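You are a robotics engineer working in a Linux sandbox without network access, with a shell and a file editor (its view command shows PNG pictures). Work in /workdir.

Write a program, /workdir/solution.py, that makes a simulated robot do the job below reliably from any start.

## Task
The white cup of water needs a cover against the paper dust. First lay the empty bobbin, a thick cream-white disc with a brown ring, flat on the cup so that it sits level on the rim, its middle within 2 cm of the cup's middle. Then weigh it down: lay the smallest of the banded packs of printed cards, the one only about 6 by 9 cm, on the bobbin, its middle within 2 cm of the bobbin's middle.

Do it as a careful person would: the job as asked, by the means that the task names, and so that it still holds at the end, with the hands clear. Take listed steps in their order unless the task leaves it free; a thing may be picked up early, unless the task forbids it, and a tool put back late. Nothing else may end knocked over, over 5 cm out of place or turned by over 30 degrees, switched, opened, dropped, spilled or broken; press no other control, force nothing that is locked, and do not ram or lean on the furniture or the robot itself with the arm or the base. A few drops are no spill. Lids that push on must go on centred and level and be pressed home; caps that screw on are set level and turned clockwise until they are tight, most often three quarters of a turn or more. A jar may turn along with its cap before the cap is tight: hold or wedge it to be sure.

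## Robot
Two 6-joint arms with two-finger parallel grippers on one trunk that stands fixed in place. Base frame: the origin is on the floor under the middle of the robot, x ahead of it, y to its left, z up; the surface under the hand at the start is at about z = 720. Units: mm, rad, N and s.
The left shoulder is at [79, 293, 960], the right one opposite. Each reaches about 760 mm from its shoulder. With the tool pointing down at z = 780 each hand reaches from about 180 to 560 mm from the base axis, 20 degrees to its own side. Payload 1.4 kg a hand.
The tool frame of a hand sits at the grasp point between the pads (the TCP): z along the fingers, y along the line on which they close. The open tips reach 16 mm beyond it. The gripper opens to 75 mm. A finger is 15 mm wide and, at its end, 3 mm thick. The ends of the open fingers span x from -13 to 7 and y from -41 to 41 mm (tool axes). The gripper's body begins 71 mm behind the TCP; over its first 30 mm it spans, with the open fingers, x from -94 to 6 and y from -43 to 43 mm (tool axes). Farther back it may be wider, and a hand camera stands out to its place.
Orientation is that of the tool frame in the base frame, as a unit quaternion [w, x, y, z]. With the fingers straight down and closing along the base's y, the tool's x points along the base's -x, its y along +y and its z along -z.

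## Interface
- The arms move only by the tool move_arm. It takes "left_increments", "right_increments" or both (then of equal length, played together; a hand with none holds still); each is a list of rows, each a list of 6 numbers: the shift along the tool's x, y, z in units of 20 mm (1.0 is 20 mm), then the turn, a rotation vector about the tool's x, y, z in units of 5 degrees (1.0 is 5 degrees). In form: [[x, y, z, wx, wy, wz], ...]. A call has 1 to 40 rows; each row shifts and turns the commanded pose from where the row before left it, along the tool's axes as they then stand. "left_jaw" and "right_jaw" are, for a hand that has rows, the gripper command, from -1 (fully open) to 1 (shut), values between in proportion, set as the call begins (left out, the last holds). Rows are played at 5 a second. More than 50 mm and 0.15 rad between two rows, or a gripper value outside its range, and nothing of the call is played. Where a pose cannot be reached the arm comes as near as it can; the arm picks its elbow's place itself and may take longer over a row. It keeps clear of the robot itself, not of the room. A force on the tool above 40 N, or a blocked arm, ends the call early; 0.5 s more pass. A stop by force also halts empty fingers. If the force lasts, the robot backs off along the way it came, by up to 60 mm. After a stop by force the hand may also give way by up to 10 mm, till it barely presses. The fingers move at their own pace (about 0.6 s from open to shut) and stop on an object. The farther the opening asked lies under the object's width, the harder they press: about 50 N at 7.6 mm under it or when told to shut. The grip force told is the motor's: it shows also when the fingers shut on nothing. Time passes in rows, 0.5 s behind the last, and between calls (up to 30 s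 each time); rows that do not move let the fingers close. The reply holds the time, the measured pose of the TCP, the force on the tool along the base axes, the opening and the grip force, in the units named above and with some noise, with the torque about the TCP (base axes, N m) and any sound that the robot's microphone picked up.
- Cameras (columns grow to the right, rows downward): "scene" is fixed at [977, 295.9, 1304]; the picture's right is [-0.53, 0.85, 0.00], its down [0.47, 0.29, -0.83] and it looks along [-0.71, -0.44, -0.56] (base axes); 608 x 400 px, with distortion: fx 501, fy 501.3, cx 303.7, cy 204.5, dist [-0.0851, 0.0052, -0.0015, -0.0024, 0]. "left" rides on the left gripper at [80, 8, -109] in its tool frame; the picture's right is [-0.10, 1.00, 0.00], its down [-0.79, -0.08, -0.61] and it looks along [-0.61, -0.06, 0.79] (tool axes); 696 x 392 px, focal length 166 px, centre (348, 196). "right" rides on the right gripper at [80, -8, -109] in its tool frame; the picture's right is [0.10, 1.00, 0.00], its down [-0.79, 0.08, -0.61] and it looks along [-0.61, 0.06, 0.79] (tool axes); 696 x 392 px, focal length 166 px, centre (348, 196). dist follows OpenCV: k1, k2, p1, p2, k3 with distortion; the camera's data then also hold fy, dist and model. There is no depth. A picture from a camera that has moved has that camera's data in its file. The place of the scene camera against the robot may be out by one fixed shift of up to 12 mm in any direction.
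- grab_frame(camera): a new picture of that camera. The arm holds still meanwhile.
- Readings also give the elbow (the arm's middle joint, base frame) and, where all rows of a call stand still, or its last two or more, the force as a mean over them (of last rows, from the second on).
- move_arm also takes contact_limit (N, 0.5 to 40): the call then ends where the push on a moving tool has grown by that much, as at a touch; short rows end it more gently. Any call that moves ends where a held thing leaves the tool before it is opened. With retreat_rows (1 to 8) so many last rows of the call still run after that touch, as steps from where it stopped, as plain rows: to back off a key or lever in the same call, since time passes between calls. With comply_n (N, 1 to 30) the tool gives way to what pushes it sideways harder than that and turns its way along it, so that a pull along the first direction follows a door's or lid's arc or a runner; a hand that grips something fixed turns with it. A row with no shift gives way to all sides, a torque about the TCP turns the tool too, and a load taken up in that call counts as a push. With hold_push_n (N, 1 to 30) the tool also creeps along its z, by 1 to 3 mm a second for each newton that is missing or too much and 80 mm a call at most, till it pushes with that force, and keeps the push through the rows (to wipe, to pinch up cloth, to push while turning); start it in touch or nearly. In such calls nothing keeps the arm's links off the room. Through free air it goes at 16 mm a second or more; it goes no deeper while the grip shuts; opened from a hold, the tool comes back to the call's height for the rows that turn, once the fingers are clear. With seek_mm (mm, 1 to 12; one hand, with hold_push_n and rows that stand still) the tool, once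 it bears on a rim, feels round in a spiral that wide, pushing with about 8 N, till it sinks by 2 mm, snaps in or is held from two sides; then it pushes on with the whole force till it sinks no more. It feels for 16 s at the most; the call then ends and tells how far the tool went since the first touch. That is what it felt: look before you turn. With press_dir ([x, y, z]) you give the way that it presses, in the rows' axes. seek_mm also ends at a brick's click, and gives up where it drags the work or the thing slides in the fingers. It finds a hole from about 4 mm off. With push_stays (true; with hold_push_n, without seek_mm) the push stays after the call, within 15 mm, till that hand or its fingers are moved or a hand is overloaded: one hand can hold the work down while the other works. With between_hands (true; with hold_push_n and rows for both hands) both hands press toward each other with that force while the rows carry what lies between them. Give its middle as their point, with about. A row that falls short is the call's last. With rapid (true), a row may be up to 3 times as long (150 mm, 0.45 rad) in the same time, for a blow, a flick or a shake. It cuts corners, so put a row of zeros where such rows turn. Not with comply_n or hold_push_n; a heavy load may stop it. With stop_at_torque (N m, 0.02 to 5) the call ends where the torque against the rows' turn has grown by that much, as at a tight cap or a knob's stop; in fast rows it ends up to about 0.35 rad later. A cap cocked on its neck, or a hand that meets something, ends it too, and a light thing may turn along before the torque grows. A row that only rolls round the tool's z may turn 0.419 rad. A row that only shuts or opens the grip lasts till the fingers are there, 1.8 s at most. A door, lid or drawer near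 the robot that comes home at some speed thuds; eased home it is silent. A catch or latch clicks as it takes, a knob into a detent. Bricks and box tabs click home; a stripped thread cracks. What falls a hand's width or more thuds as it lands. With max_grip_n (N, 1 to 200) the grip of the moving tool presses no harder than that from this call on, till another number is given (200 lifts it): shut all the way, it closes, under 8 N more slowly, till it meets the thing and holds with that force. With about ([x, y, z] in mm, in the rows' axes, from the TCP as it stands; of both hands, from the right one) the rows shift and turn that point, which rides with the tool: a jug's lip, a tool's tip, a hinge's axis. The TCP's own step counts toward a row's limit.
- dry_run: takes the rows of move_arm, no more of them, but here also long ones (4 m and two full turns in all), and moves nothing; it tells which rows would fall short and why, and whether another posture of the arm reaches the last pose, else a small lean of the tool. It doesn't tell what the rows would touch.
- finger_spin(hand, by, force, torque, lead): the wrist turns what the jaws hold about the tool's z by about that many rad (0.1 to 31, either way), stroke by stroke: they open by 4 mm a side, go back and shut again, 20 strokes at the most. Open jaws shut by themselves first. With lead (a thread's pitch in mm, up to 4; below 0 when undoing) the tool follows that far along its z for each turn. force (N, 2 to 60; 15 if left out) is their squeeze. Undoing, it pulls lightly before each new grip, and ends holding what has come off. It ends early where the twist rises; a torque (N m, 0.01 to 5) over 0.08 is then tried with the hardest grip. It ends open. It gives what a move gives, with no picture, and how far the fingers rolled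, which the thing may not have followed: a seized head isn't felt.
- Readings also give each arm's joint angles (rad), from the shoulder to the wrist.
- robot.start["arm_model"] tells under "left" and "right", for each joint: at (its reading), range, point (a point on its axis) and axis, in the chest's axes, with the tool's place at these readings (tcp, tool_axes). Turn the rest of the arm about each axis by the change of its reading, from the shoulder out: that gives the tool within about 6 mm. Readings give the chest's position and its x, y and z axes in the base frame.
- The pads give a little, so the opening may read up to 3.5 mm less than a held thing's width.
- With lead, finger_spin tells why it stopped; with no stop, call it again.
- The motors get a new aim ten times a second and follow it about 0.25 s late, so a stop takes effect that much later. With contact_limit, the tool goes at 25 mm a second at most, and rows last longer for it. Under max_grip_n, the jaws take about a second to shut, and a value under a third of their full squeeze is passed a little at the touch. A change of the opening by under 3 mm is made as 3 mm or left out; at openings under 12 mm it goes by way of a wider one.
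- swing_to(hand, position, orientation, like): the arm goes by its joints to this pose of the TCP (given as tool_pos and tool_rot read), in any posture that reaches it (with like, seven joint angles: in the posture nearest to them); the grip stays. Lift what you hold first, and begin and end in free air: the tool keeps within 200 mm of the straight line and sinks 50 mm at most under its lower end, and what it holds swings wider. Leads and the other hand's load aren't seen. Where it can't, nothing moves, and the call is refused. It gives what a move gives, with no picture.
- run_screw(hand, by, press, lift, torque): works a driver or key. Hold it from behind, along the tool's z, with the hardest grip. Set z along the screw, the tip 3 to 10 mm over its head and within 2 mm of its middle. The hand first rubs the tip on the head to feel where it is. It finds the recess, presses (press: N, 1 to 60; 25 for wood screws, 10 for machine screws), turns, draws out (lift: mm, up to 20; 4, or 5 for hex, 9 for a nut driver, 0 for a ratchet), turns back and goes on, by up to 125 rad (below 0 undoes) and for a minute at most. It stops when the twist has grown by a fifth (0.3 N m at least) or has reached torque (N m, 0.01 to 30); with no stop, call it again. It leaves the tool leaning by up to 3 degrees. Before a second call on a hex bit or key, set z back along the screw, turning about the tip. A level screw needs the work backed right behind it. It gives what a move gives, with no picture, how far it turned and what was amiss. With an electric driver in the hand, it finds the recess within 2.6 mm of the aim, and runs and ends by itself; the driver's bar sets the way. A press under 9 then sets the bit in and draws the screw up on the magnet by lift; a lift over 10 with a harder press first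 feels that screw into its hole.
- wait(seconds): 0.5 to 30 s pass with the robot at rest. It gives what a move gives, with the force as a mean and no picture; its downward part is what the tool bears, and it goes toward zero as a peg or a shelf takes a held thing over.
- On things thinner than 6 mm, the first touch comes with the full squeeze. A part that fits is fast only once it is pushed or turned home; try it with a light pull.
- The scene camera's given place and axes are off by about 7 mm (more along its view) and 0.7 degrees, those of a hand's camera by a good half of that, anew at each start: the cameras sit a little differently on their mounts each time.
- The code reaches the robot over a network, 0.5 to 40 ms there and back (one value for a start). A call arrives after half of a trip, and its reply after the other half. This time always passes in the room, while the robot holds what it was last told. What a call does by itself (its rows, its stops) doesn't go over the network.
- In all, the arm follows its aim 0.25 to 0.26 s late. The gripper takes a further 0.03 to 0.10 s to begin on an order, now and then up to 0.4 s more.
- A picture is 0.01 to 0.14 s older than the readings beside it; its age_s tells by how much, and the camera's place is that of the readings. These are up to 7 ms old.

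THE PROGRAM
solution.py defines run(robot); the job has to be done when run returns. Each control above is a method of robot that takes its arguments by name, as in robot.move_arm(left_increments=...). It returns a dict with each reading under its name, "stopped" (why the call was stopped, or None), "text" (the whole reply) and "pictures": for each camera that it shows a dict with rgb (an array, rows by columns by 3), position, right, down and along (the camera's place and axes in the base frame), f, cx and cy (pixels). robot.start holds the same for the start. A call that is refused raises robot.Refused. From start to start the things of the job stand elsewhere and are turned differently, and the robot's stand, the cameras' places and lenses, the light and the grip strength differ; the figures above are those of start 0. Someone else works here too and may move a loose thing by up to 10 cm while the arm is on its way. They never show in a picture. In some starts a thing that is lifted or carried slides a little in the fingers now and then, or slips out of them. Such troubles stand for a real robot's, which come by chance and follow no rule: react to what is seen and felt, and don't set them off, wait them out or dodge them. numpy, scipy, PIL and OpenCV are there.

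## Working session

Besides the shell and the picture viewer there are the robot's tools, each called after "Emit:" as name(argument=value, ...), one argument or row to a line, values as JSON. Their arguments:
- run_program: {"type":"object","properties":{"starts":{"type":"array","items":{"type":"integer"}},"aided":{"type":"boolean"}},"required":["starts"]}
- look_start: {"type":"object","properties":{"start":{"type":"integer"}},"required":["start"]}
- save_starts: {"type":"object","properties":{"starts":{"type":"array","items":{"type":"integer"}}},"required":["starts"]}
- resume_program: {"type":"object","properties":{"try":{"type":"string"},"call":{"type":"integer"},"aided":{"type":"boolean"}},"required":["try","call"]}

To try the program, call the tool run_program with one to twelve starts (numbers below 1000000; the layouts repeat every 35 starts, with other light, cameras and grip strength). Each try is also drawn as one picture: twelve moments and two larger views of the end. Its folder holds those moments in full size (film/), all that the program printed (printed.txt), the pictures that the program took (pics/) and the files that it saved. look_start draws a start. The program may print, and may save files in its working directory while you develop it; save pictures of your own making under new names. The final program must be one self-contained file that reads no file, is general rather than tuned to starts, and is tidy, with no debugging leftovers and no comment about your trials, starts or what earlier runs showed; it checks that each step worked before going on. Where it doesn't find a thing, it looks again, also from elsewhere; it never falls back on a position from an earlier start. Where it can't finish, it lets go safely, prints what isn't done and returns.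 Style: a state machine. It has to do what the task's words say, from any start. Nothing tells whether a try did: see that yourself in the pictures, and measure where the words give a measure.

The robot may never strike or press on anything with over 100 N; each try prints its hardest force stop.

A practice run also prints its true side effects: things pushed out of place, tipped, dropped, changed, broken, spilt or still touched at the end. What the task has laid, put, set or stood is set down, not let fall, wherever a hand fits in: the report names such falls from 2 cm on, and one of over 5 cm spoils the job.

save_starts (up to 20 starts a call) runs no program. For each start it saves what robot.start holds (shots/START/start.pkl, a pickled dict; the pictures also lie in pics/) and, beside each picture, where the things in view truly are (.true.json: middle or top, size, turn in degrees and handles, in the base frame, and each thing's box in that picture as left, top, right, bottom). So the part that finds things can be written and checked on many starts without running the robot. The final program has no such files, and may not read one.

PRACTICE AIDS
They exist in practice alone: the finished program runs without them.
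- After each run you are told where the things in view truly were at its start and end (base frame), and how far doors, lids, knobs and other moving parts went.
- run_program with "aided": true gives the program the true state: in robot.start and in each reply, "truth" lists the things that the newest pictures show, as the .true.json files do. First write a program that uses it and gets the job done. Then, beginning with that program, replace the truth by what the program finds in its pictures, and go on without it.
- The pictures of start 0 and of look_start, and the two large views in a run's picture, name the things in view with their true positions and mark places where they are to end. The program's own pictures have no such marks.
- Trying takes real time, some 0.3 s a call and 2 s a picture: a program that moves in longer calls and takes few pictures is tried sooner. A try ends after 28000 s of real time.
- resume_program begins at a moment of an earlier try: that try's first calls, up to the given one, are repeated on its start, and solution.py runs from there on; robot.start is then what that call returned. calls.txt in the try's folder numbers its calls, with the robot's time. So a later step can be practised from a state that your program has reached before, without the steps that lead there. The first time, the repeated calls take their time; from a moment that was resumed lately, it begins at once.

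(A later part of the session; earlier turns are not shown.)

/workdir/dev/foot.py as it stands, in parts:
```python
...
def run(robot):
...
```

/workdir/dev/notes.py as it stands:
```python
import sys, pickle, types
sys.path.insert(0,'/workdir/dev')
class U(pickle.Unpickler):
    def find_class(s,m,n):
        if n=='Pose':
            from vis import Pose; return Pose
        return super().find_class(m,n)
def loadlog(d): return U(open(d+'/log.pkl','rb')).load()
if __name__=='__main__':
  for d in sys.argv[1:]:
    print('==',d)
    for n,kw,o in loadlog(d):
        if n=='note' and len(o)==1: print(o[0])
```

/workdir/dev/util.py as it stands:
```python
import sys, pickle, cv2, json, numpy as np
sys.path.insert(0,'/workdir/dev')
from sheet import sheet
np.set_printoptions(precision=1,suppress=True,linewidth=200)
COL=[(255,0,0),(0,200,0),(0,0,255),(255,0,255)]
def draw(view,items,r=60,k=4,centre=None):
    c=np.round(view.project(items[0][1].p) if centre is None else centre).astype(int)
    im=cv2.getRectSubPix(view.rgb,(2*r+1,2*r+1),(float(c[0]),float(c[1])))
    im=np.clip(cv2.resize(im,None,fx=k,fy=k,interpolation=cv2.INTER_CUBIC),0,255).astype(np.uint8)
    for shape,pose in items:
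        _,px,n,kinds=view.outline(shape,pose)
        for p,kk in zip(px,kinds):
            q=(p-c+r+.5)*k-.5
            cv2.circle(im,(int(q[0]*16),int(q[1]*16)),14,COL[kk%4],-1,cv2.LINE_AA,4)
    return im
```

View /workdir/view/m.png

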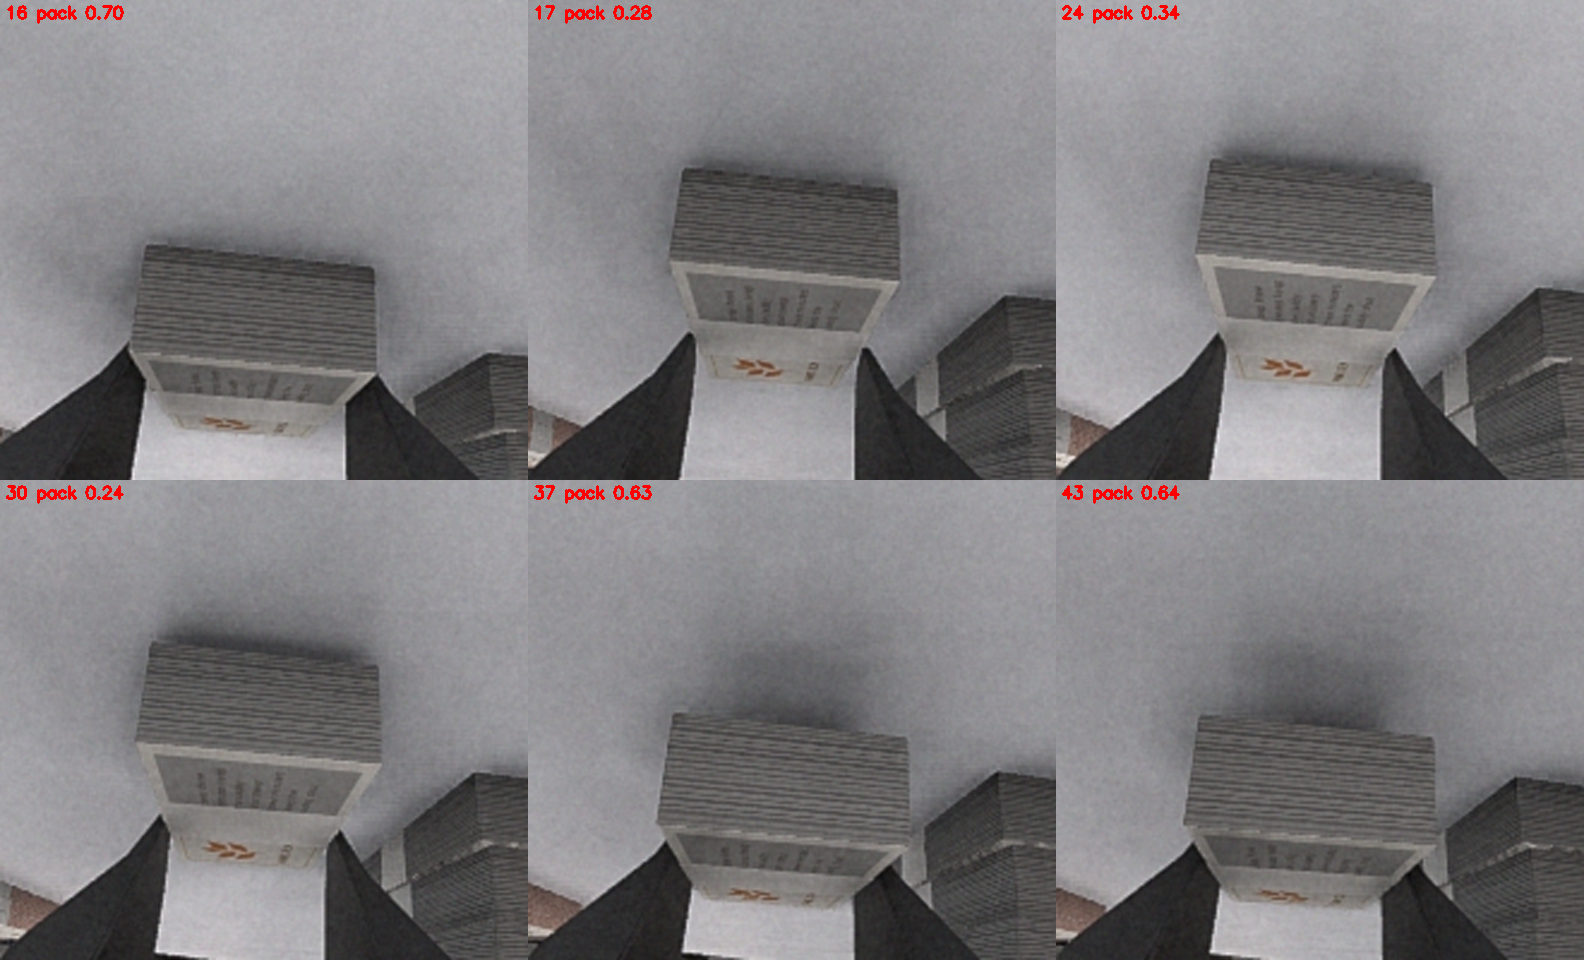

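```bash
cd /workdir && ls runs; cat > dev/lifts.py <<'E'
import sys
from notes import loadlog
for d in sys.argv[1:]:
    try: L=loadlog(d)
    except Exception as e: continue
    out=[];cur=None;shape=None
    for n,kw,o in L:
        if n!='note' or len(o)!=1: continue
        t=o[0]
        if t.startswith('   grip '): shape=t.split()[1]; g=' '.join(t.split()[3:6])
        if t.startswith('# lift'):
            cur=[shape,g,t.split()[-1]];out.append(cur)
        elif cur is not None:
            if t.startswith('     fit '+shape): cur.append(t.split()[2]+' dz'+t.split('d [')[1].split(']')[0].split()[-1])
            if t.startswith('!!'): cur.append('!'+t[9:][-70:-45] if 'left the' in t else '!'+t[9:35])
            if t.startswith('# inspect') or t.startswith('# survey'): cur=None
    print('==',d)
    for c in out: print('  ',*c)
E
python3 dev/lifts.py runs/00[5-9]* | cut -c1-200
```

```text
003_start0
004_start19
004_start22
004_start32
005_start22
006_start15
007_start0
007_start22
007_start7
008_start3
009_start15
009_start3
009_start30
009_start7
== runs/005_start22
== runs/007_start0
   bobbin h30 t45.0 o0 41 q0.55 dz0.2 q0.52 dz-0.1
   pack h44 t43.5 o10 86 q0.61 dz0.1 q0.42 dz-0.3 q0.55 dz0.3 q0.65 dz-0. q0.50 dz-0.1
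   pack h19 t39.0 o0 146
   bobbin h19 t40.5 o0 194 q0.58 dz-0.1 q0.53 dz0.3 q0.55 dz-0.5
   pack h35 t43.5 o10 244 q0.44 dz-8.4 q0.36 dz5.1 !K the pack has shifted in  !K the pack has shifted in 
   pack h36 t43.5 o10 295 q0.59 dz-5.5 q0.54 dz-0.2
== runs/007_start22
== runs/007_start7
   bobbin h-41 t33.0 o0 24 q0.63 dz-0. q0.65 dz0.1
   pack h47 t33.0 o0 71 q0.70 dz-0.2 q0.70 dz-0. q0.72 dz-0. !K the bobbin is not to be 
   pack h46 t33.0 o0 129 q0.48 dz-16.4 !K the bobbin is not to be 
   pack h46 t33.0 o0 180 !e held thing left the too
   pack h48 t33.0 o0 205 !e held thing left the too !K the pack is not in the f
   pack h14 t36.0 o0 231 !e held thing left the too !K the pack is not in the f
   pack h18 t33.0 o0 257 !e held thing left the too !K the pack is not in the f
== runs/009_start15
   bobbin h20 t55.5 o0 23 q0.61 dz0.1 q0.58 dz-0.2 q0.64 dz0.4 q0.63 dz0.
   pack h42 t51.0 o14 65 !the hand is blocked !the hand is blocked !the hand is blocked
   pack h42 t49.5 o14 121 !the hand is blocked
   pack h43 t49.5 o14 166 !the hand is blocked !the hand is blocked
   pack h43 t49.5 o14 213 !the hand is blocked
   pack h43 t49.5 o14 261 q0.37 dz-27.8 !e held thing left the too
   pack h45 t49.5 o14 289 q0.38 dz-31.2 !e held thing left the too
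   pack h46 t49.5 o14 318 q0.72 dz-2.9 !e held thing left the too
   pack h44 t49.5 o14 346 q0.57 dz-3.3 q0.59 dz0.1 q0.57 dz0.2 q0.41 dz0.6
   pack h15 t55.5 o4 394 q0.61 dz0.2 q0.61 dz0. !the hand is blocked
   pack h14 t55.5 o4 448 !the hand is blocked
   pack h15 t55.5 o4 483 !the hand is blocked
== runs/009_start3
   bobbin h71 t40.5 o0 25 q0.57 dz-0.1 q0.60 dz-2.7 q0.62 dz0.2 q0.63 dz-0.2
   pack h43 t36.0 o4 72 q0.28 dz-25.6 !the pack has shifted in th
   pack h44 t36.0 o4 112 q0.34 dz-17.9 !e held thing left the too
   pack h45 t37.5 o4 139 q0.24 dz-18.5 !the pack has shifted in th
   pack h47 t37.5 o4 179 q0.63 dz-0.8 !e held thing left the too
   pack h48 t37.5 o4 207 q0.64 dz-0.3 q0.69 dz-2.2 q0.56 dz-0.2 q0.63 dz0.
== runs/009_start30
   bobbin h26 t45.0 o0 40 q0.43 dz-1.6 q0.44 dz0.4 q0.46 dz1.6 q0.46 dz-0.1
   pack h41 t55.5 o24 86 !the hand is blocked
   pack h41 t55.5 o24 124 !the hand is blocked !the hand is blocked !the hand is blocked !the hand is blocked
   pack h42 t55.5 o24 184 !the hand is blocked !the hand is blocked !the hand is blocked
   pack h42 t55.5 o24 233 !the hand is blocked !the hand is blocked
   pack h43 t55.5 o24 285 !the hand is blocked !the hand is blocked !the hand is blocked
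   pack h44 t55.5 o24 338 q0.38 dz-0.2 q0.45 dz-2.2 q0.52 dz0.5 q0.22 dz-41.4 !the pack has shifted in th
   pack h44 t55.5 o24 402 !the hand is blocked !the hand is blocked !the hand is blocked
   pack h44 t55.5 o14 453 q0.56 dz-2.8 q0.43 dz-0. q0.50 dz-0.1 q0.23 dz-0.1 !the pack has shifted in th
   pack h45 t55.5 o14 519 !the hand is blocked
== runs/009_start7
   bobbin h-41 t33.0 o0 23 !the bobbin is not in the f
```

```bash
cd /workdir && cat > dev/grip.py <<'E'
import sys
import numpy as np
from notes import loadlog
d=sys.argv[1]; a,b=int(sys.argv[2]),int(sys.argv[3]); c=0
for n,kw,o in loadlog(d):
    if n in('note','fit','start'): continue
    c+=1
    if a<=c<=b and n!='grab_frame':
        s='left' if 'left_increments' in kw else 'right'
        print(c,'t%.1f'%o['t'],'z',o[s+'_tool_pos'][2],'open',o[s+'_opening'],'grip',o[s+'_finger_force'],'F',o[s+'_force'],'T',o[s+'_torque'],[l for l in o['text'].split('\n') if not l.split(':')[0] in o or 'sound' in l or 'stopp' in l])
E
python3 dev/grip.py runs/009_start3 72 90 | cut -c1-260;python3 dev/grip.py runs/009_start3 112 118 | cut -c1-360; python3 dev/grip.py runs/009_start3 139 146 | cut -c1-260; python3 dev/grip.py runs/009_start3 179 185 | cut -c1-360
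```

```text
72 t70.9 z 741.8 open 59.2 grip 50.0 F [-1.2, -1.4, 1.2] T [-0.02, 0.0, 0.01] []
73 t71.8 z 742.4 open 59.2 grip 50.0 F [-0.1, -0.5, -2.7] T [0.03, -0.14, 0.04] []
74 t73.0 z 762.6 open 59.2 grip 50.0 F [0.9, 0.0, -3.1] T [-0.01, -0.06, 0.03] []
75 t73.7 z 766.5 open 60.4 grip 0.1 F [0.2, -1.3, -1.8] T [-0.03, 0.09, 0.05] []
77 t76.0 z 766.9 open 58.8 grip 49.4 F [0.2, -0.8, -3.2] T [-0.01, 0.01, 0.06] []
78 t76.7 z 775.4 open 58.8 grip 49.5 F [0.4, -0.4, -3.7] T [0.06, -0.05, 0.05] []
79 t77.7 z 786.7 open 58.8 grip 49.9 F [0.8, -1.3, -3.2] T [0.04, -0.06, 0.01] []
80 t79.0 z 861.1 open 58.8 grip 50.2 F [0.5, -0.2, -4.6] T [0.04, -0.06, 0.03] []
81 t79.7 z 864.4 open 58.8 grip 49.9 F [5.9, 2.3, -2.0] T [-0.07, 0.05, 0.02] []
82 t81.2 z 780.5 open 58.8 grip 50.3 F [1.0, -1.0, -0.9] T [0.07, 0.05, 0.01] []
83 t82.0 z 773.3 open 58.8 grip 50.1 F [-1.7, -0.7, 0.1] T [-0.03, 0.05, -0.01] []
84 t82.7 z 769.9 open 58.8 grip 50.2 F [-1.7, -0.7, 2.6] T [-0.05, 0.08, -0.1] []
85 t83.4 z 766.3 open 58.8 grip 50.1 F [-1.1, -0.1, 1.2] T [-0.03, 0.08, 0.02] []
86 t84.2 z 766.0 open 58.8 grip 49.9 F [-2.8, -2.2, 2.3] T [-0.06, 0.13, 0.07] []
87 t84.9 z 765.7 open 58.8 grip 49.7 F [-1.4, -1.0, 3.0] T [-0.05, 0.16, 0.0] []
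88 t85.6 z 766.0 open 58.8 grip 49.8 F [-1.9, -0.5, 2.7] T [-0.03, 0.14, -0.02] []
89 t86.3 z 766.4 open 58.8 grip 49.9 F [0.8, -0.3, 0.6] T [0.04, 0.11, 0.0] []
90 t88.1 z 765.0 open 74.8 grip 0.1 F [2.0, 0.0, 0.3] T [0.02, 0.04, 0.01] []
112 t118.8 z 743.4 open 59.6 grip 50.8 F [-3.6, -3.0, 1.2] T [0.06, -0.03, -0.02] []
113 t119.7 z 744.6 open 59.6 grip 50.4 F [-0.2, 0.0, -2.5] T [0.11, -0.1, 0.03] []
114 t120.9 z 765.2 open 59.2 grip 48.4 F [-0.4, -1.0, -3.1] T [0.05, -0.03, 0.02] []
115 t121.6 z 767.9 open 59.2 grip 47.7 F [-1.2, -1.1, -2.8] T [0.01, -0.02, 0.01] []
117 t123.6 z 844.1 open 0.0 grip 37.1 F [-1.0, -0.1, 0.1] T [-0.03, 0.0, 0.01] ['stopped in row 4 (right hand): the held thing left the tool; the commanded pose is now the measured one']
118 t125.6 z 844.2 open 0.0 grip 36.5 F [0.7, 0.0, -0.3] T [-0.04, 0.02, 0.01] []
139 t147.8 z 743.9 open 59.2 grip 50.3 F [-0.2, -1.2, 1.0] T [-0.09, 0.15, 0.03] []
140 t148.7 z 745.2 open 59.2 grip 50.2 F [1.3, -0.3, -4.7] T [0.08, -0.17, 0.06] []
141 t149.9 z 765.2 open 59.2 grip 47.1 F [0.1, 0.7, 0.8] T [0.02, -0.05, 0.0] []
142 t150.6 z 768.0 open 59.2 grip 47.8 F [-1.2, -1.4, -3.0] T [0.03, 0.0, 0.0] []
144 t152.9 z 768.3 open 59.2 grip 48.0 F [-1.3, -0.7, -1.5] T [0.03, 0.01, 0.04] []
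145 t153.6 z 774.5 open 59.2 grip 47.5 F [0.4, 0.3, -3.6] T [0.05, -0.03, 0.03] []
146 t154.6 z 789.6 open 59.2 grip 47.4 F [1.4, -0.4, -4.6] T [0.07, -0.06, 0.01] []
179 t195.7 z 743.3 open 59.6 grip 49.9 F [-1.1, -1.4, 2.4] T [0.07, 0.07, 0.03] []
180 t196.6 z 744.2 open 59.6 grip 50.1 F [2.2, 0.3, -3.3] T [0.07, -0.1, 0.07] []
181 t197.8 z 761.8 open 59.6 grip 49.7 F [-1.2, -1.7, -3.8] T [0.04, -0.09, 0.01] []
182 t198.7 z 769.1 open 59.6 grip 49.9 F [3.7, 1.7, -4.1] T [-0.08, 0.07, -0.04] []
184 t200.3 z 848.1 open 0.0 grip 38.4 F [1.1, -0.2, -2.4] T [0.11, -0.04, -0.02] ['stopped in row 4 (right hand): the held thing left the tool; the commanded pose is now the measured one']
185 t202.4 z 847.5 open 0.0 grip 38.7 F [0.3, -0.1, 0.4] T [0.0, 0.02, 0.0] []
```

```bash
cd /workdir && cat > dev/grip2.py <<'E'
import sys
from notes import loadlog
for d in sys.argv[1:]:
    print('==',d); c=0; cur=None
    for n,kw,o in loadlog(d):
        if n in('note','fit','start'): continue
        c+=1
        if n=='grab_frame': continue
        for s in ('left','right'):
            if kw.get(s+'_jaw')==1.0: cur=(s,['call %d lim %s:'%(c,kw.get('max_grip_n'))]); t0=o['t']
            if kw.get(s+'_jaw')==-1.0 and cur: print(' ',*cur[1]); cur=None
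        if cur: cur[1].append('%.0f'%o[cur[0]+'_finger_force']+('x' if o[cur[0]+'_opening']<10 else ''))
E
python3 dev/grip2.py runs/007_start0 runs/007_start7 runs/009_start15 runs/009_start30 | cut -c1-200
```

```text
== runs/007_start0
  call 40 lim 15.0: 10 9 9 9 9 10 9 9 9 9 9 9 9 9 9 9 9 9 9 9 10 9
  call 85 lim 25.0: 23 23 23 23 24 24 23 23 23 23 23 23 23 23 24 23 23 23 22 24 23 23 23 23 24 23 23 23 23 23
  call 145 lim 25.0: 24 23 24 24 24 25 24 24 24 24 24 24 24 24 23 24 24 25 24 23 24 24
  call 193 lim 15.0: 11 11 11 12 11 12 11 12 11 11 12 12 12 12 11 12 11 11 11 12 12 11 12 11 12 11
  call 243 lim 25.0: 24 24 24 24 24 24 24 24 24 24 24 24 24 24 24 24 24 23 24 24 24 24 24 24 24 24 24 24 23
  call 294 lim 25.0: 23 24 22 23 22 23 23 23 22 23 23 23 23 23
== runs/007_start7
  call 23 lim 15.0: 9 10 10 10 10 10 10 10 10 10 10 9 9 10 10 9 10 10 10 10 9 10 10
  call 70 lim 25.0: 21 22 21 21 22 22 22 22 21 21 21 22 22 21 22 22 22 21 21 21 22 21 22 22 22 21 22 21 21 21 22 22
  call 128 lim 25.0: 22 0 22 22 22 22 22 22 22 22 22 22 22 22 23 22 22 22 23 22 22 22 22 22 22 22
  call 179 lim 25.0: 21 22 0 44x
  call 204 lim 25.0: 21 1 22 0 0 2x 2x
  call 230 lim 25.0: 22 22 0 0 0x 0x
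== runs/009_start15
  call 23 lim 25.0: 21 21 21 21 21 21 21 21 21 21 21 22 21 21 21 21
  call 65 lim 45.0: 40 41 40 40 40 40 41 41 41 41 40 40 40 41 41 41 40 41 40 41 41 40 41 41 40 41 41 41 40 41 40 40 40 40 41 41
  call 121 lim 45.0: 41 41 42 42 41 41 41 41 42 41 42 41 41 41 41 41 41 41 42 42 41 42 41
  call 166 lim 45.0: 41 41 0 41 41 42 42 41 41 41 42 42 42 41 42 41 42 41 41 41 41 41 41 41 41 41
  call 213 lim 45.0: 41 41 41 41 41 40 40 41 40 41 40 41 41 41 41 41 40 41 41 41 41 40 40 41 41
  call 261 lim 45.0: 42 42 40 40 39 40 0x 38x
  call 289 lim 45.0: 42 42 41 39 0 39x
  call 318 lim 45.0: 42 40 41 40 40 34x 34x
  call 346 lim 45.0: 41 41 42 41 41 41 41 41 41 41 41 41 40 41 42 41 41 41 41
  call 394 lim 45.0: 42 42 41 42 41 41 41 42 41 41 41 41 41 41 42 42 42 42 42 42 42 42 42 41 41 41 41 42 41 42
  call 448 lim 45.0: 42 42 41 42 41 41 42 42 41 41 42 42 42 42
  call 483 lim 45.0: 42 42 42 42 42 42 42 42 42 42 42 42 42 42
== runs/009_start30
  call 40 lim 25.0: 21 20 20 21 22 22 22 22 22 22 22 22 22 22 22 22 21 22 22 22 22
  call 86 lim 45.0: 44 44 44 43 44 43 44 44 44 43 44 44 44 43 44 44 44 43
  call 124 lim 45.0: 43 43 43 44 44 44 44 43 44 43 43 44 43 44 44 43 44 43 43 44 44 44 44 43 44 44 43 44 43 43 44 43 43 43 43 43 43 43 43 44
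  call 184 lim 45.0: 43 43 43 43 43 42 43 43 43 43 43 43 43 43 44 43 43 43 43 43 43 43 43 43 43 43 43 43 43
  call 233 lim 45.0: 43 43 44 44 43 44 44 44 44 44 43 44 44 44 44 44 44 43 44 44 44 44 43 44 44 44 44 44 44 44 44
  call 285 lim 45.0: 43 44 44 44 44 44 43 43 44 43 44 44 43 44 44 44 44 44 44 44 44 44 44 43 44 44 44 44 43 43 44 44
  call 338 lim 45.0: 45 44 44 44 44 44 44 44 44 44 44 44 44 44 44 44 44 45 44 44 44 44 44 44 44 44 44 44 44 44 44 44 44 45 44 44 44 44 44 44
  call 402 lim 45.0: 44 45 44 45 45 44 45 45 45 44 45 45 44 44 44 45 44 45 44 45 44 45 45 44 45 44 45 45 44 44 45
  call 453 lim 45.0: 45 44 45 44 44 44 45 45 45 44 44 45 45 44 44 44 44 45 44 45 44 44 44 44 45 44 44 45 45 44 44 44 45 45 44 44 44 44 45 44
  call 519 lim 45.0: 45 45 44 45 44 45 45 44 45 44
```

```bash
cd /workdir && python3 dev/notes.py runs/009_start15 | sed -n '/^# lift call 346/,$p' | grep -vE "search|^   follow" | cut -c1-190 | head -90
```

```text
# lift call 346
  -- picture 55 right call 351 E[ 726 -128  808] t0 W[ 733 -125  758] t0 S[630 680 820] t0
     fit pack q0.57 [558.7  68.3 771. ] d [ 7.1  3.6 -3.3] lean [-0.5 -0.3] doubt 14.0
     in hand [-6.2 -2.4 21.3] pitch 49.5 open 59.5 41.3
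# carry call 351
# aim call 353
  -- picture 56 right call 354 E[ 726 -128  808] t0 W[ 733 -125  758] t0 S[630 680 820] t0
     fit pack q0.59 [686.5 -34.7 881.8] d [0.6 0.3 0.1] lean [ 0.2 -0.6] doubt 14.0
     in hand [-6.7 -2.4 21.7] pitch 49.3 open 59.5 41.1
     fit bobbin q0.65 [ 730.5 -128.3  818.6] d [ 9.3 -0.4 -3.3] lean [-0.9 -0.5] doubt 35.0
  -- picture 57 right call 360 E[ 726 -128  808] t0 W[ 733 -125  758] t0 S[630 680 820] t0
     fit pack q0.57 [ 730.8 -129.6  871.3] d [ 0.  -0.1  0.2] lean [-0.1  0.4] doubt 14.0
     in hand [-6.8 -2.5 21.6] pitch 49.1 open 59.5 40.8
     fit bobbin q0.59 [ 731.4 -127.5  820.8] d [0.4 2.  0.2] lean [0.3 0.9] doubt 4.0
  -- picture 58 right call 363 E[ 726 -128  808] t0 W[ 733 -125  758] t0 S[630 680 820] t0
     fit pack q0.41 [ 738.2 -113.4  858.7] d [ 7.9 14.9  0.6] lean [-0.2  0.4] doubt 14.0
     in hand [-14.8  10.   29.7] pitch 48.2 open 59.5 40.8
     fit bobbin q0.46 [ 731.3 -126.1  821. ] d [0.8 1.  0.5] lean [ 0.3 -0.1] doubt 4.0
# lay call 363
   lower (gap,lag,fz) 0.8/-10.6/-2 0.1/-8.8/-0 0.2/-6.2/0 -0.3/-4.2/0 0.2/-8.7/-1
   lower miss [-5.4 -9.  -0.2] slack 30
# inspect call 371
  -- picture 59 right call 372 E[ 728 -128  808] t0 W[ 733 -125  758] t0 S[630 680 820] t0
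     fit pack q0.48 [ 733.7 -127.1  845.9] d [ -3.2 -10.4  -4.2] lean [-1.8  1.5] doubt 6.0
!! noted the pack does not lie where it was laid
# recover call 372
# survey call 374
  -- picture 60 scene call 375 E[ 728 -128  808] t0 W[ 733 -125  758] t0 S[630 680 820] t0
# plan call 375
   grip pack right h14 t55.5 o4 cost 18.7 spot None twist [ 1.1  4.5 -1.6] mount q0.86
# approach call 375
  -- picture 61 right call 377 E[ 728 -128  808] t0 W[ 733 -125  758] t0 S[630 680 820] t0
     fit pack q0.70 [ 714.4 -132.1  850.8] d [-11.6   9.   14.8] lean [-0.2 -0.4] doubt 35.0
   grip pack right h15 t55.5 o4 cost 18.7 spot None twist [ 1.2  4.1 -1.9] mount q0.86
# reach_in call 377
  -- picture 62 right call 379 E[ 728 -128  808] t0 W[ 733 -125  758] t0 S[630 680 820] t0
     fit pack q0.66 [ 713.4 -129.3  849.9] d [-2.   3.3 -1.1] lean [-0. -0.] doubt 12.0
  -- picture 63 right call 384 E[ 728 -128  808] t0 W[ 733 -125  758] t0 S[630 680 820] t0
     fit pack q0.68 [ 714.6 -129.   850.6] d [1.2 0.4 0.7] lean [ 0.1 -0.2] doubt 6.0
  -- picture 64 right call 390 E[ 728 -128  808] t0 W[ 733 -125  758] t0 S[630 680 820] t0
     fit pack q0.45 [ 726.2 -130.7  848.9] d [11.4 -1.8 -1.7] lean [-0.  0.] doubt 6.0
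# grasp call 393
# lift call 394
  -- picture 65 right call 398 E[ 721 -131  808] t0 W[ 733 -125  758] t0 S[630 680 820] t0
     fit pack q0.61 [ 725.3 -132.2  871.6] d [-0.1 -0.5  0.2] lean [ 0.4 -1.2] doubt 14.0
     in hand [ 6.6 -0.5 13.7] pitch 56.1 open 59.5 41.5
# carry call 398
# aim call 401
  -- picture 66 right call 402 E[ 721 -131  808] t0 W[ 733 -125  758] t0 S[630 680 820] t0
     fit pack q0.61 [ 725.5 -226.5  865.7] d [-0.1  0.1  0. ] lean [ 0.3 -2.6] doubt 14.0
     in hand [ 6.7 -0.4 13.6] pitch 56.1 open 59.5 41.2
     fit bobbin q0.54 [ 719.  -132.5  823.4] d [3.6 0.1 0.4] lean [ 0.2 -0. ] doubt 35.0
!! noted the hand is blocked
# recover call 404
# carry call 408
# lay call 409
   lower (gap,lag,fz) 33.4/0.6/-0 27.7/-0.1/1 26.6/1.5/1 25.0/2.4/0 20.4/0.3/0 18.2/0.6/1 16.8/1.7/1 13.9/1.3/1 11.2/1.1/-0 6.8/-0.8/0 5.6/0.5/1 0.9/-1.7/1 0.8/0.7/1 0.9/3.3/1 1.0/5.9/2 1.6/
   lower miss [-1.5 -0.9 -1.6] slack 37
# survey call 428
  -- picture 67 scene call 429 E[ 721 -132  808] t0 W[ 733 -125  758] t0 S[630 680 820] t0
# plan call 429
   grip pack right h14 t55.5 o4 cost 18.7 spot None twist [ 1.1  3.9 -1.7] mount q0.86
# approach call 429
  -- picture 68 right call 432 E[ 721 -132  808] t0 W[ 733 -125  758] t0 S[630 680 820] t0
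     fit pack q0.70 [ 717.8 -135.1  850.5] d [-11.3   9.1  14.5] lean [-0.  -0.2] doubt 35.0
   grip pack right h14 t55.5 o4 cost 18.7 spot None twist [ 1.1  3.7 -1.7] mount q0.86
# reach_in call 432
  -- picture 69 right call 434 E[ 721 -132  808] t0 W[ 733 -125  758] t0 S[630 680 820] t0
     fit pack q0.66 [ 717.7 -131.8  850.4] d [-0.5  3.4 -0.2] lean [-0.2  0.2] doubt 12.0
  -- picture 70 right call 439 E[ 721 -132  808] t0 W[ 733 -125  758] t0 S[630 680 820] t0
     fit pack q0.66 [ 717.5 -131.8  850.6] d [0.2 0.2 0.3] lean [0.  0.2] doubt 6.0
  -- picture 71 right call 445 E[ 721 -132  808] t0 W[ 733 -125  758] t0 S[630 680 820] t0
     fit pack q0.44 [ 729.3 -129.1  849.3] d [12.   2.7 -1.3] lean [-0.1 -0. ] doubt 6.0
# grasp call 447
# lift call 448
!! noted the hand is blocked
# recover call 452
# carry call 455
# lay call 455
   lower (gap,lag,fz) 20.5/-21.6/-2 17.3/-22.3/-2 16.8/-20.3/-2 16.9/-17.7/-1 18.8/-13.3/-1 22.2/-14.9/-3
   lower miss [ -0.6  -0.4 -22.2] slack 31
# survey call 464
  -- picture 72 scene call 465 E[ 715 -130  808] t0 W[ 733 -125  758] t0 S[630 680 820] t0
# plan call 465
   grip pack right h14 t55.5 o4 cost 18.7 spot None twist [ 1.2  4.1 -1.9] mount q0.86
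# approach call 465
  -- picture 73 right call 467 E[ 715 -130  808] t0 W[ 733 -125  758] t0 S[630 680 820] t0
     fit pack q0.70 [ 716.6 -132.5  850.7] d [-11.3   8.4  14.7] lean [ 0.2 -0.3] doubt 35.0
   grip pack right h15 t55.5 o4 cost 18.7 spot None twist [ 1.2  3.8 -1.8] mount q0.86
# reach_in call 467
```

```bash
cd /workdir && python3 dev/notes.py runs/009_start7 | sed -n 1,36p | grep -vE "search" | cut -c1-170; python3 dev/grip.py runs/009_start7 21 28 | cut -c1-250; for r in 007_start0 007_start7; do python3 dev/notes.py runs/$r | grep "in hand" | head -2; done
```

```text
== runs/009_start7
# survey call 0
  -- picture 0 scene call 1 E[390  24 733] t0 W[560  54 758] t0 S[481 184 735] t0
# plan call 1
   grip bobbin left h-40 t33.0 o0 cost -0.1 spot None twist [0. 0. 0.] mount q0.50
# approach call 1
  -- picture 1 left call 5 E[390  24 733] t0 W[560  54 758] t0 S[481 184 735] t0
     fit bobbin q0.87 [389.9   3.2 747.5] d [ -7.4 -16.4  14.5] lean [4.1 1.3] doubt 35.0
   grip bobbin left h-41 t33.0 o0 cost -0.1 spot None twist [-1.9  3.6  1.3] mount q0.96
# reach_in call 5
  -- picture 2 left call 7 E[390  24 733] t0 W[560  54 758] t0 S[481 184 735] t0
     fit bobbin q0.79 [385.   11.7 744.5] d [-1.8 -1.5  0.1] lean [0.8 0.5] doubt 12.0
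   follow 3 miss [ 0.1  0.4 -0.9] lag [ 2.7 -0.5  5. ] slack 243
  -- picture 3 left call 11 E[390  24 733] t0 W[560  54 758] t0 S[481 184 735] t0
     fit bobbin q0.70 [383.2  12.5 744.4] d [-1.1 -0.3  0.5] lean [-0.3 -0.4] doubt 6.0
   follow 4 miss [-2.2  1.9 -0.7] lag [0.6 2.5 2.2] slack 236
  -- picture 4 left call 16 E[390  24 733] t0 W[560  54 758] t0 S[481 184 735] t0
     fit bobbin q0.65 [383.7  11.5 744.5] d [ 0.2 -0.8 -0.2] lean [-0.1  0.1] doubt 6.0
   follow 2 miss [-0.   0.1  0.2] lag [1.2 1.4 3. ] slack 225
  -- picture 5 left call 19 E[390  24 733] t0 W[560  54 758] t0 S[481 184 735] t0
     fit bobbin q0.56 [382.8  11.  744.7] d [-0.8 -0.5  0.2] lean [-0.1 -0.1] doubt 6.0
   follow 2 miss [-0.3 -0.2 -0.2] lag [1.2 1.  3.3] slack 211
  -- picture 6 left call 22 E[390  24 733] t0 W[560  54 758] t0 S[481 184 735] t0
     fit bobbin q0.62 [381.6  10.2 745.2] d [-1.2 -0.8  0.5] lean [-0.   0.1] doubt 6.0
# grasp call 22
# lift call 23
   follow 2 miss [ 0.8 -1.1 -1.2] lag [-2.4  4.3 -6.3] slack 208
!! noted the bobbin is not in the fingers
# recover call 25
   follow 2 miss [0.1 1.4 0.8] lag [-3.1  3.2 -8.8] slack 204
# carry call 28
# lay call 30
   lower (gap,lag,fz) 34.2/4.2/2 28.7/3.7/2 25.6/4.3/1 22.8/4.0/2 20.8/4.5/3 17.9/4.1/3 15.8/4.5/2 12.4/3.6/2 10.4/4.1/2 7.2/3.4/0 4.5/3.2/2 2.0/3.2/2 0.0/3.7/4 -0.1/6.1/
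21 t21.7 z 753.6 open 75.1 grip 0.0 F [-2.5, 2.8, 1.7] T [-0.05, -0.07, -0.02] []
23 t24.2 z 753.8 open 64.7 grip 19.3 F [-3.1, 3.4, 2.1] T [0.0, -0.02, 0.03] []
24 t25.2 z 755.3 open 63.8 grip 21.6 F [-2.0, 0.7, -3.9] T [-0.07, -0.06, 0.0] []
25 t26.3 z 780.0 open 63.2 grip 20.5 F [3.0, -2.5, -4.6] T [0.04, 0.02, -0.03] []
26 t28.3 z 1000.4 open 75.1 grip 0.0 F [-1.3, 1.2, -1.4] T [0.02, 0.04, -0.08] []
27 t29.1 z 788.3 open 63.2 grip 20.8 F [-0.4, 0.1, -2.7] T [-0.06, -0.07, -0.05] []
28 t30.0 z 799.1 open 63.2 grip 21.0 F [2.3, -1.4, -3.4] T [-0.04, -0.04, -0.04] []
     in hand [ 5.4 -0.  12.8] open 68.4 9.5
     in hand [ 5.1  0.2 12.8] open 68.4 9.0
     in hand [ 4.5  0.4 14.8] open 68.1 9.1
     in hand [ 4.2  0.1 15. ] open 68.1 9.9
```

```bash
cd /workdir && python3 dev/notes.py runs/009_start30 | sed -n '/^# lift call 338/,/^# recover/p;/^# lift call 453/,/^# recover/p' | grep -vE "search|^   follow" | cut -c1-150; cat dev/show.py
```

```text
# lift call 338
  -- picture 46 right call 342 E[ 679 -149  808] t0 W[ 678 -147  758] t0 S[648 105 756] t2
     fit pack q0.38 [649.2 106.8 761.6] d [-0.9  0.8 -0.2] lean [ 0.4 -1.6] doubt 14.0
     in hand [-4.9  1.2 32.3] pitch 56.0 open 59.5 43.9
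# carry call 342
# aim call 345
  -- picture 47 right call 346 E[ 679 -149  808] t0 W[ 678 -147  758] t0 S[641 -59 852] t3
     fit pack q0.45 [653.3 -52.1 852.3] d [ 9.7  8.5 -2.2] lean [ 0.5 -1.8] doubt 14.0
     in hand [-10.6   5.3  43.4] pitch 54.7 open 59.5 44.4
     fit bobbin q0.60 [ 679.9 -153.5  810.1] d [-1.7  0.7 -0.2] lean [-0.3  1.3] doubt 35.0
  -- picture 48 right call 353 E[ 679 -149  808] t0 W[ 678 -147  758] t0 S[ 665 -159  859] t0
     fit pack q0.52 [ 679.4 -154.8  859.2] d [ 0.4 -0.3  0.5] lean [-0.1  0.8] doubt 14.0
     in hand [-11.2   4.9  43.3] pitch 53.8 open 59.5 44.5
     fit bobbin q0.51 [ 678.1 -151.8  808.8] d [-0.4  2.  -0.2] lean [-0.6 -0.7] doubt 4.0
  -- picture 49 right call 360 E[ 679 -149  808] t0 W[ 678 -147  758] t0 S[ 664 -158  845] t1
     fit pack q0.22 [ 691.2 -152.7  802.8] d [ 12.9   0.2 -41.4] lean [0.4 0.4] doubt 14.0
!! noted the pack has shifted in the fingers
# recover call 360
# lift call 453
  -- picture 60 right call 458 E[ 679 -149  808] t0 W[ 678 -147  758] t0 S[646  95 758] t0
     fit pack q0.56 [656.9 102.8 761.8] d [ 9.5  6.2 -2.8] lean [ 0.2 -0. ] doubt 14.0
     in hand [-6.2 -2.2 34. ] pitch 55.8 open 59.5 44.1
# carry call 458
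# aim call 461
  -- picture 61 right call 462 E[ 679 -149  808] t0 W[ 678 -147  758] t0 S[629 -59 855] t3
     fit pack q0.43 [644.7 -58.4 854.2] d [ 0.7  1.2 -0. ] lean [ 1.3 -2.8] doubt 14.0
     in hand [-6.8 -1.4 35. ] pitch 55.8 open 59.5 44.7
     fit bobbin q0.62 [ 680.3 -154.   810.3] d [-0.9 -0.3  0.1] lean [-0.8  1. ] doubt 35.0
  -- picture 62 right call 471 E[ 679 -149  808] t0 W[ 678 -147  758] t0 S[ 664 -152  861] t2
     fit pack q0.50 [ 679.7 -154.8  860. ] d [-0.3 -1.  -0.1] lean [-0.5  0. ] doubt 14.0
     in hand [-6.5 -2.3 34.5] pitch 55.8 open 59.5 44.1
     fit bobbin q0.51 [ 677.7 -152.8  809.1] d [-1.5  2.  -1.4] lean [-0.9 -0.6] doubt 4.0
  -- picture 63 right call 475 E[ 679 -149  808] t0 W[ 678 -147  758] t0 S[ 663 -152  849] t2
     fit pack q0.23 [ 678.1 -154.2  847.9] d [-0.8  0.5 -0.1] lean [ 0.4 -0.1] doubt 14.0
!! noted the pack has shifted in the fingers
# recover call 475
"""show.py run cols n1 n2 ... : pictures (by grab number) with the logged fits drawn"""
import sys, glob, os
sys.path.insert(0,'/workdir/src')
from util import *
from notes import loadlog
from a_vision import *
SH={'cup':CUP,'bobbin':BOBBIN,'pack':PACK,'fingers':FINGERS}
def pics(d):
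    L=loadlog(d); fs=[f for f in sorted(glob.glob(d+'/pics/*.png'),key=lambda f:int(os.path.basename(f).split('_')[0])) if not os.path.basename(f).startswith('000')]
    gs=[o['pictures'][kw['camera']] for n,kw,o in L if n=='grab_frame']
    assert len(fs)==len(gs),(len(fs),len(gs))
    return L,fs,gs
def pic(fs,gs,i): return dict(gs[i],rgb=cv2.imread(fs[i])[...,::-1].copy())
def overlay(im,view,shape,pose,x0,y0,k):
    _,px,n,kinds=view.outline(shape,pose)
    for p,kk in zip(px,kinds):
        q=(p-[x0,y0]+.5)*k-.5
        if abs(q).max()<5000: cv2.circle(im,(int(q[0]*16),int(q[1]*16)),14,COL[kk%4],-1,cv2.LINE_AA,4)
if __name__=='__main__':
    d=sys.argv[1]; L,fs,gs=pics(d); ims=[]; raw=os.environ.get('RAW'); full=os.environ.get('FULL')
    for i in map(int,sys.argv[3:]):
        p=pic(fs,gs,i); x0,y0,w,h,k=(238,30,220,200,2.4) if p['rgb'].shape[1]==696 and not full else (0,0,696,400,1)
        im=np.zeros((h,w,3),np.uint8); c=p['rgb'][y0:y0+h,x0:x0+w]; im[:c.shape[0],:c.shape[1]]=c
        im=cv2.resize(im,None,fx=k,fy=k,interpolation=cv2.INTER_CUBIC); t=str(i)
        for n,kw,o in L:
            if n=='fit' and o['grab']==i and o['name']!='fingers':
                v=View(p,Pose(*o['cam'])); v.screens=[(s,Pose(a,b)) for s,a,b in o['screens']]
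                if not raw: overlay(im,v,SH[o['name']],Pose(*o['pose']),x0,y0,k)
                t+=' %s %.2f'%(o['name'],o['q'])
        cv2.putText(im,t,(5,18),0,0.55,(255,0,0),2); ims.append(im)
    sheet(ims,int(sys.argv[2]),'/workdir/view/m.png')
```

```bash
cd /workdir && python3 dev/show.py runs/009_start30 3 45 46 47 48 49 60 61 62 63
```

```text
(no output)
```

View /workdir/view/m.png

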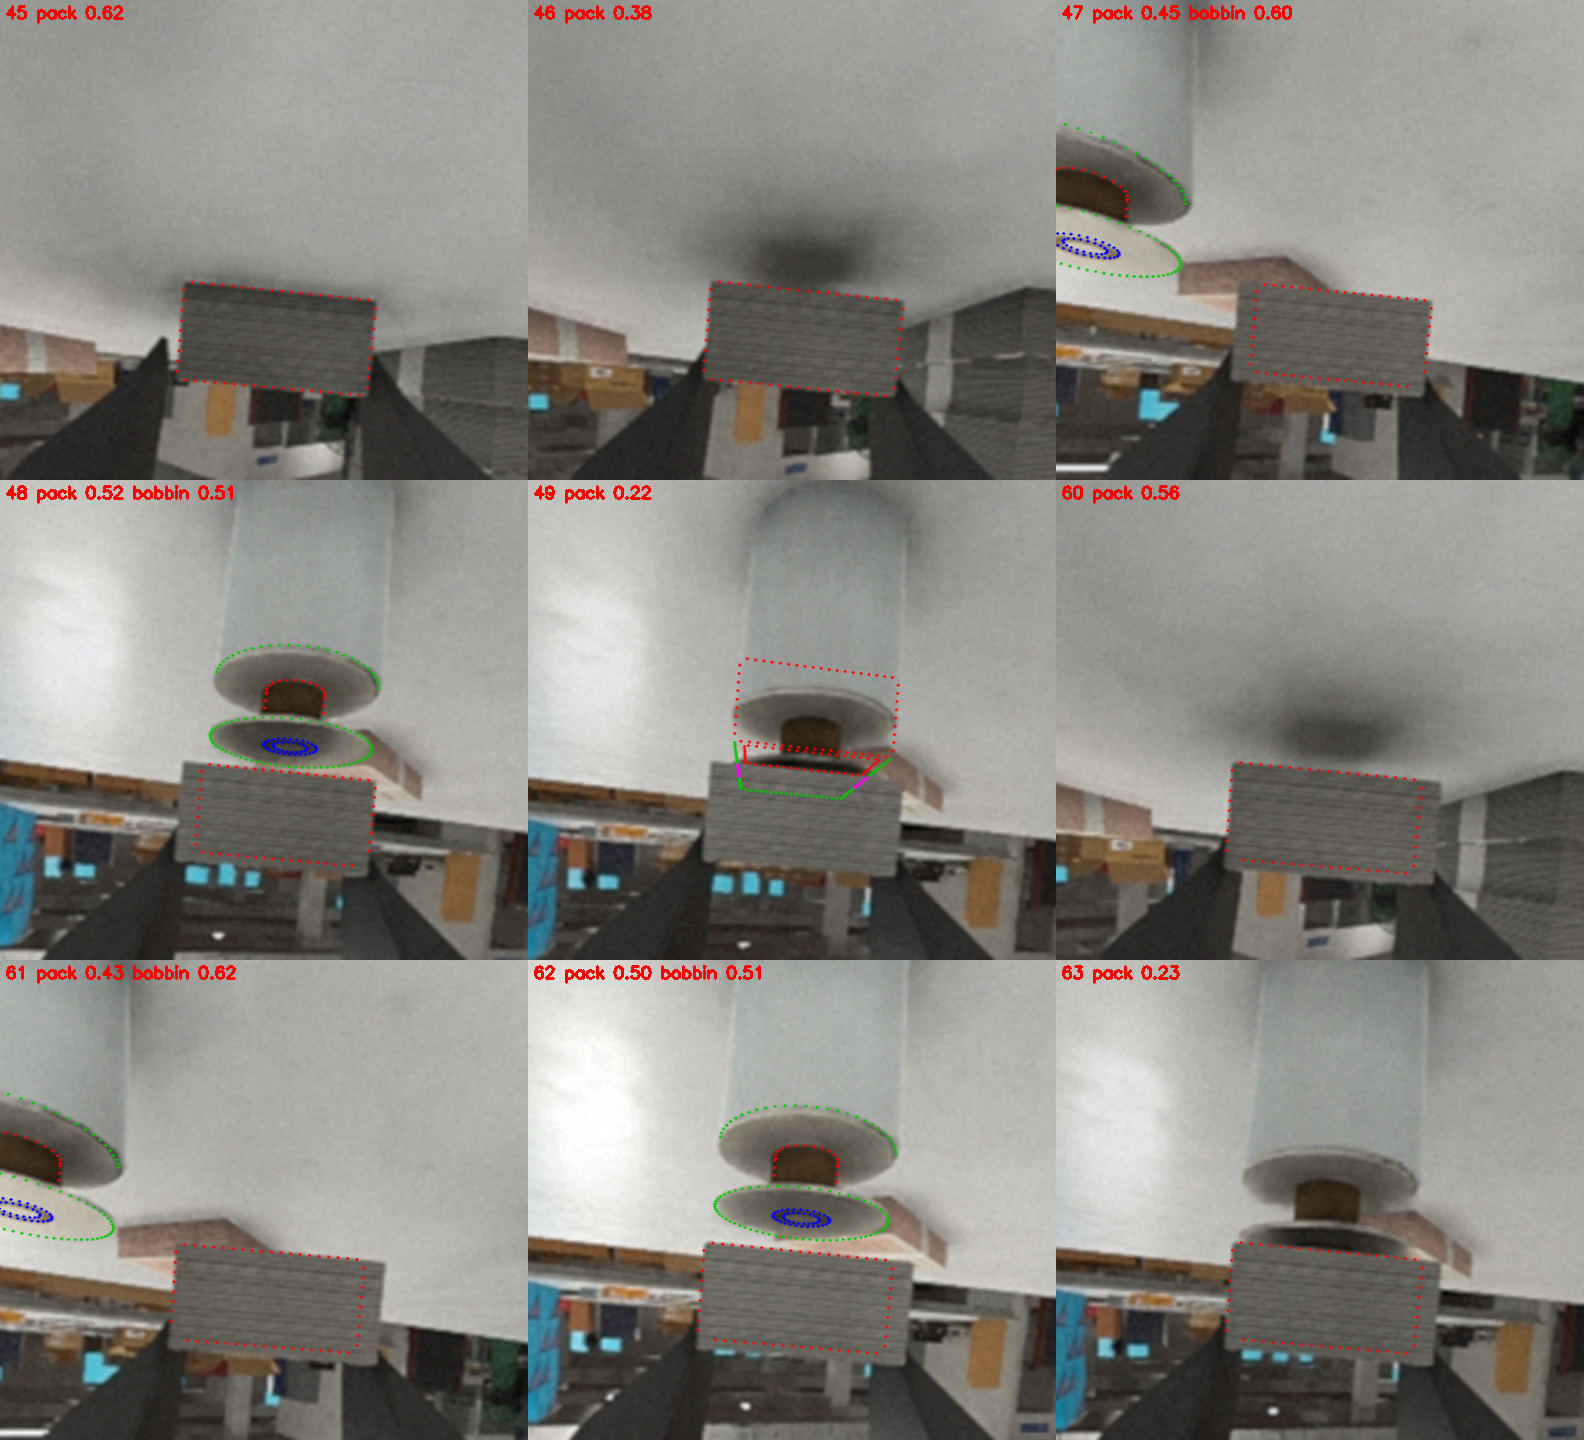

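```bash
cd /workdir && python3 - <<'E'
import sys; sys.path.insert(0,'dev')
import subprocess
print(subprocess.run("python3 dev/notes.py runs/009_start7 | sed -n 36,75p | cut -c1-150; python3 dev/grip2.py runs/009_start7 | cut -c1-100|head -5; python3 dev/notes.py runs/009_start15 | grep 'in hand' | head -4; python3 dev/notes.py runs/009_start30 | grep 'in hand' | head -4",shell=True,capture_output=True,text=True).stdout)
E
python3 dev/show.py runs/009_start7 3 5 6 8 9 12 13
```

```text
   lower (gap,lag,fz) 34.2/4.2/2 28.7/3.7/2 25.6/4.3/1 22.8/4.0/2 20.8/4.5/3 17.9/4.1/3 15.8/4.5/2 12.4/3.6/2 10.4/4.1/2 7.2/3.4/0 4.5/3.2/2 2.0/3.2/2
   lower miss [ 0.1  0.  -0.2] slack 215
# survey call 49
  -- picture 7 scene call 50 E[389  23 733] t0 W[560  54 758] t0 S[481 184 735] t0
     search cup z758 q0.83 [567.1  48.8 759.1]
     search bobbin z733 q0.72 [393.9  18.8 731. ]
     search bobbin z808 q0.19 [480.7   3.5 812.3]
     search pack z735 q0.80 [484.2 181.  733. ]
# plan call 50
   grip bobbin left h-40 t33.0 o0 cost -0.1 spot None twist [-2.1  3.8  1.4] mount q0.97
# approach call 50
  -- picture 8 left call 54 E[389  23 733] t0 W[560  54 758] t0 S[481 184 735] t0
     fit bobbin q0.75 [390.6   9.9 738.4] d [-5.3 -8.5  5.4] lean [0.4 0.6] doubt 35.0
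   grip bobbin left h-41 t33.0 o0 cost -0.1 spot None twist [-2.   4.5  1.3] mount q0.97
# reach_in call 54
  -- picture 9 left call 56 E[389  23 733] t0 W[560  54 758] t0 S[481 184 735] t0
     fit bobbin q0.71 [388.2   6.1 739.3] d [-0.9 -4.8  1.4] lean [0.5 0.4] doubt 12.0
   follow 3 miss [-0.3  1.3 -0.1] lag [ 2.8 -1.4  4.6] slack 241
  -- picture 10 left call 60 E[389  23 733] t0 W[560  54 758] t0 S[481 184 735] t0
     fit bobbin q0.59 [388.2   5.3 739.6] d [ 0.5 -1.4  0.7] lean [-0.1 -0.1] doubt 6.0
   follow 3 miss [-1.6  1.5 -2. ] lag [0.1 0.2 2.9] slack 237
  -- picture 11 left call 64 E[389  23 733] t0 W[560  54 758] t0 S[481 184 735] t0
     fit bobbin q0.53 [386.1   7.2 742.2] d [-2.2  1.9  2.5] lean [0.3 0.5] doubt 6.0
   follow 2 miss [-0.2  0.8 -0.2] lag [-0.3 -0.2  2.9] slack 227
  -- picture 12 left call 67 E[389  23 733] t0 W[560  54 758] t0 S[481 184 735] t0
     fit bobbin q0.52 [384.5   6.9 742.6] d [-1.5 -0.4  0.6] lean [-0.1  0.1] doubt 6.0
   follow 2 miss [ 0.7  0.3 -0.1] lag [-0.2 -0.6  2.4] slack 214
  -- picture 13 left call 70 E[389  23 733] t0 W[560  54 758] t0 S[481 184 735] t0
     fit bobbin q0.55 [384.3   5.2 743.3] d [-0.2 -1.7  0.7] lean [-0.4 -0.7] doubt 6.0
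# grasp call 70
!! noted the bobbin is not in the fingers
# recover call 71
   follow 2 miss [ 2.  -1.9  0.2] lag [-3.6  3.5 -6.6] slack 213
# carry call 74
# lay call 76
   lower (gap,lag,fz) 34.3/4.3/3 29.2/4.2/2 25.3/4.5/2 23.1/4.8/2 19.5/3.7/2 16.7/3.4/1 14.7/3.9/2 13.1/4.8/4 10.6/4.8/3 7.9/4.6/1 4.3/3.5/3 1.9/3.6/4
   lower miss [ 0.3  0.1 -0.4] slack 218
# survey call 95
  -- picture 14 scene call 96 E[388  22 733] t0 W[560  54 758] t0 S[481 184 735] t0
     search cup z758 q0.83 [567.1  48.8 759.1]
== runs/009_start7
  call 23 lim 25.0: 19 22 20 21 21 21 21 20 21 21 21 21 21 21 21 20 21 20 21 21 21 21 21 21
  call 71 lim 25.0: 21 21 21 21 21 21 21 21 21 21 21 21 21 21 21 22 21 21 21 21 21 21
  call 119 lim 25.0: 21 21 22 21 21 21 21 21 21 21 21 21 21 21 21 21 21 21 22 21 21
  call 164 lim 25.0: 21 21 21 21 21 21 21 21 21 21 21 21 21 21 21 21 21 21 21 21 21 21
     in hand [ 8.4  0.1 11.7] pitch 56.3 open 67.3 20.9
     in hand [ 8.   0.1 12.6] pitch 56.6 open 67.3 21.1
     in hand [ 3.   1.4 19.4] pitch 57.7 open 67.3 20.6
     in hand [ 3.2  1.3 19. ] pitch 57.6 open 67.3 21.2
     in hand [3.2 0.3 9.1] pitch 46.7 open 69.0 20.0
     in hand [1.9 1.3 9.8] pitch 45.4 open 69.0 22.3
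     in hand [ 6.2 -0.2  3.4] pitch 44.9 open 69.0 22.5
     in hand [ 6.3 -0.1  3.3] pitch 45.2 open 69.0 22.3
```

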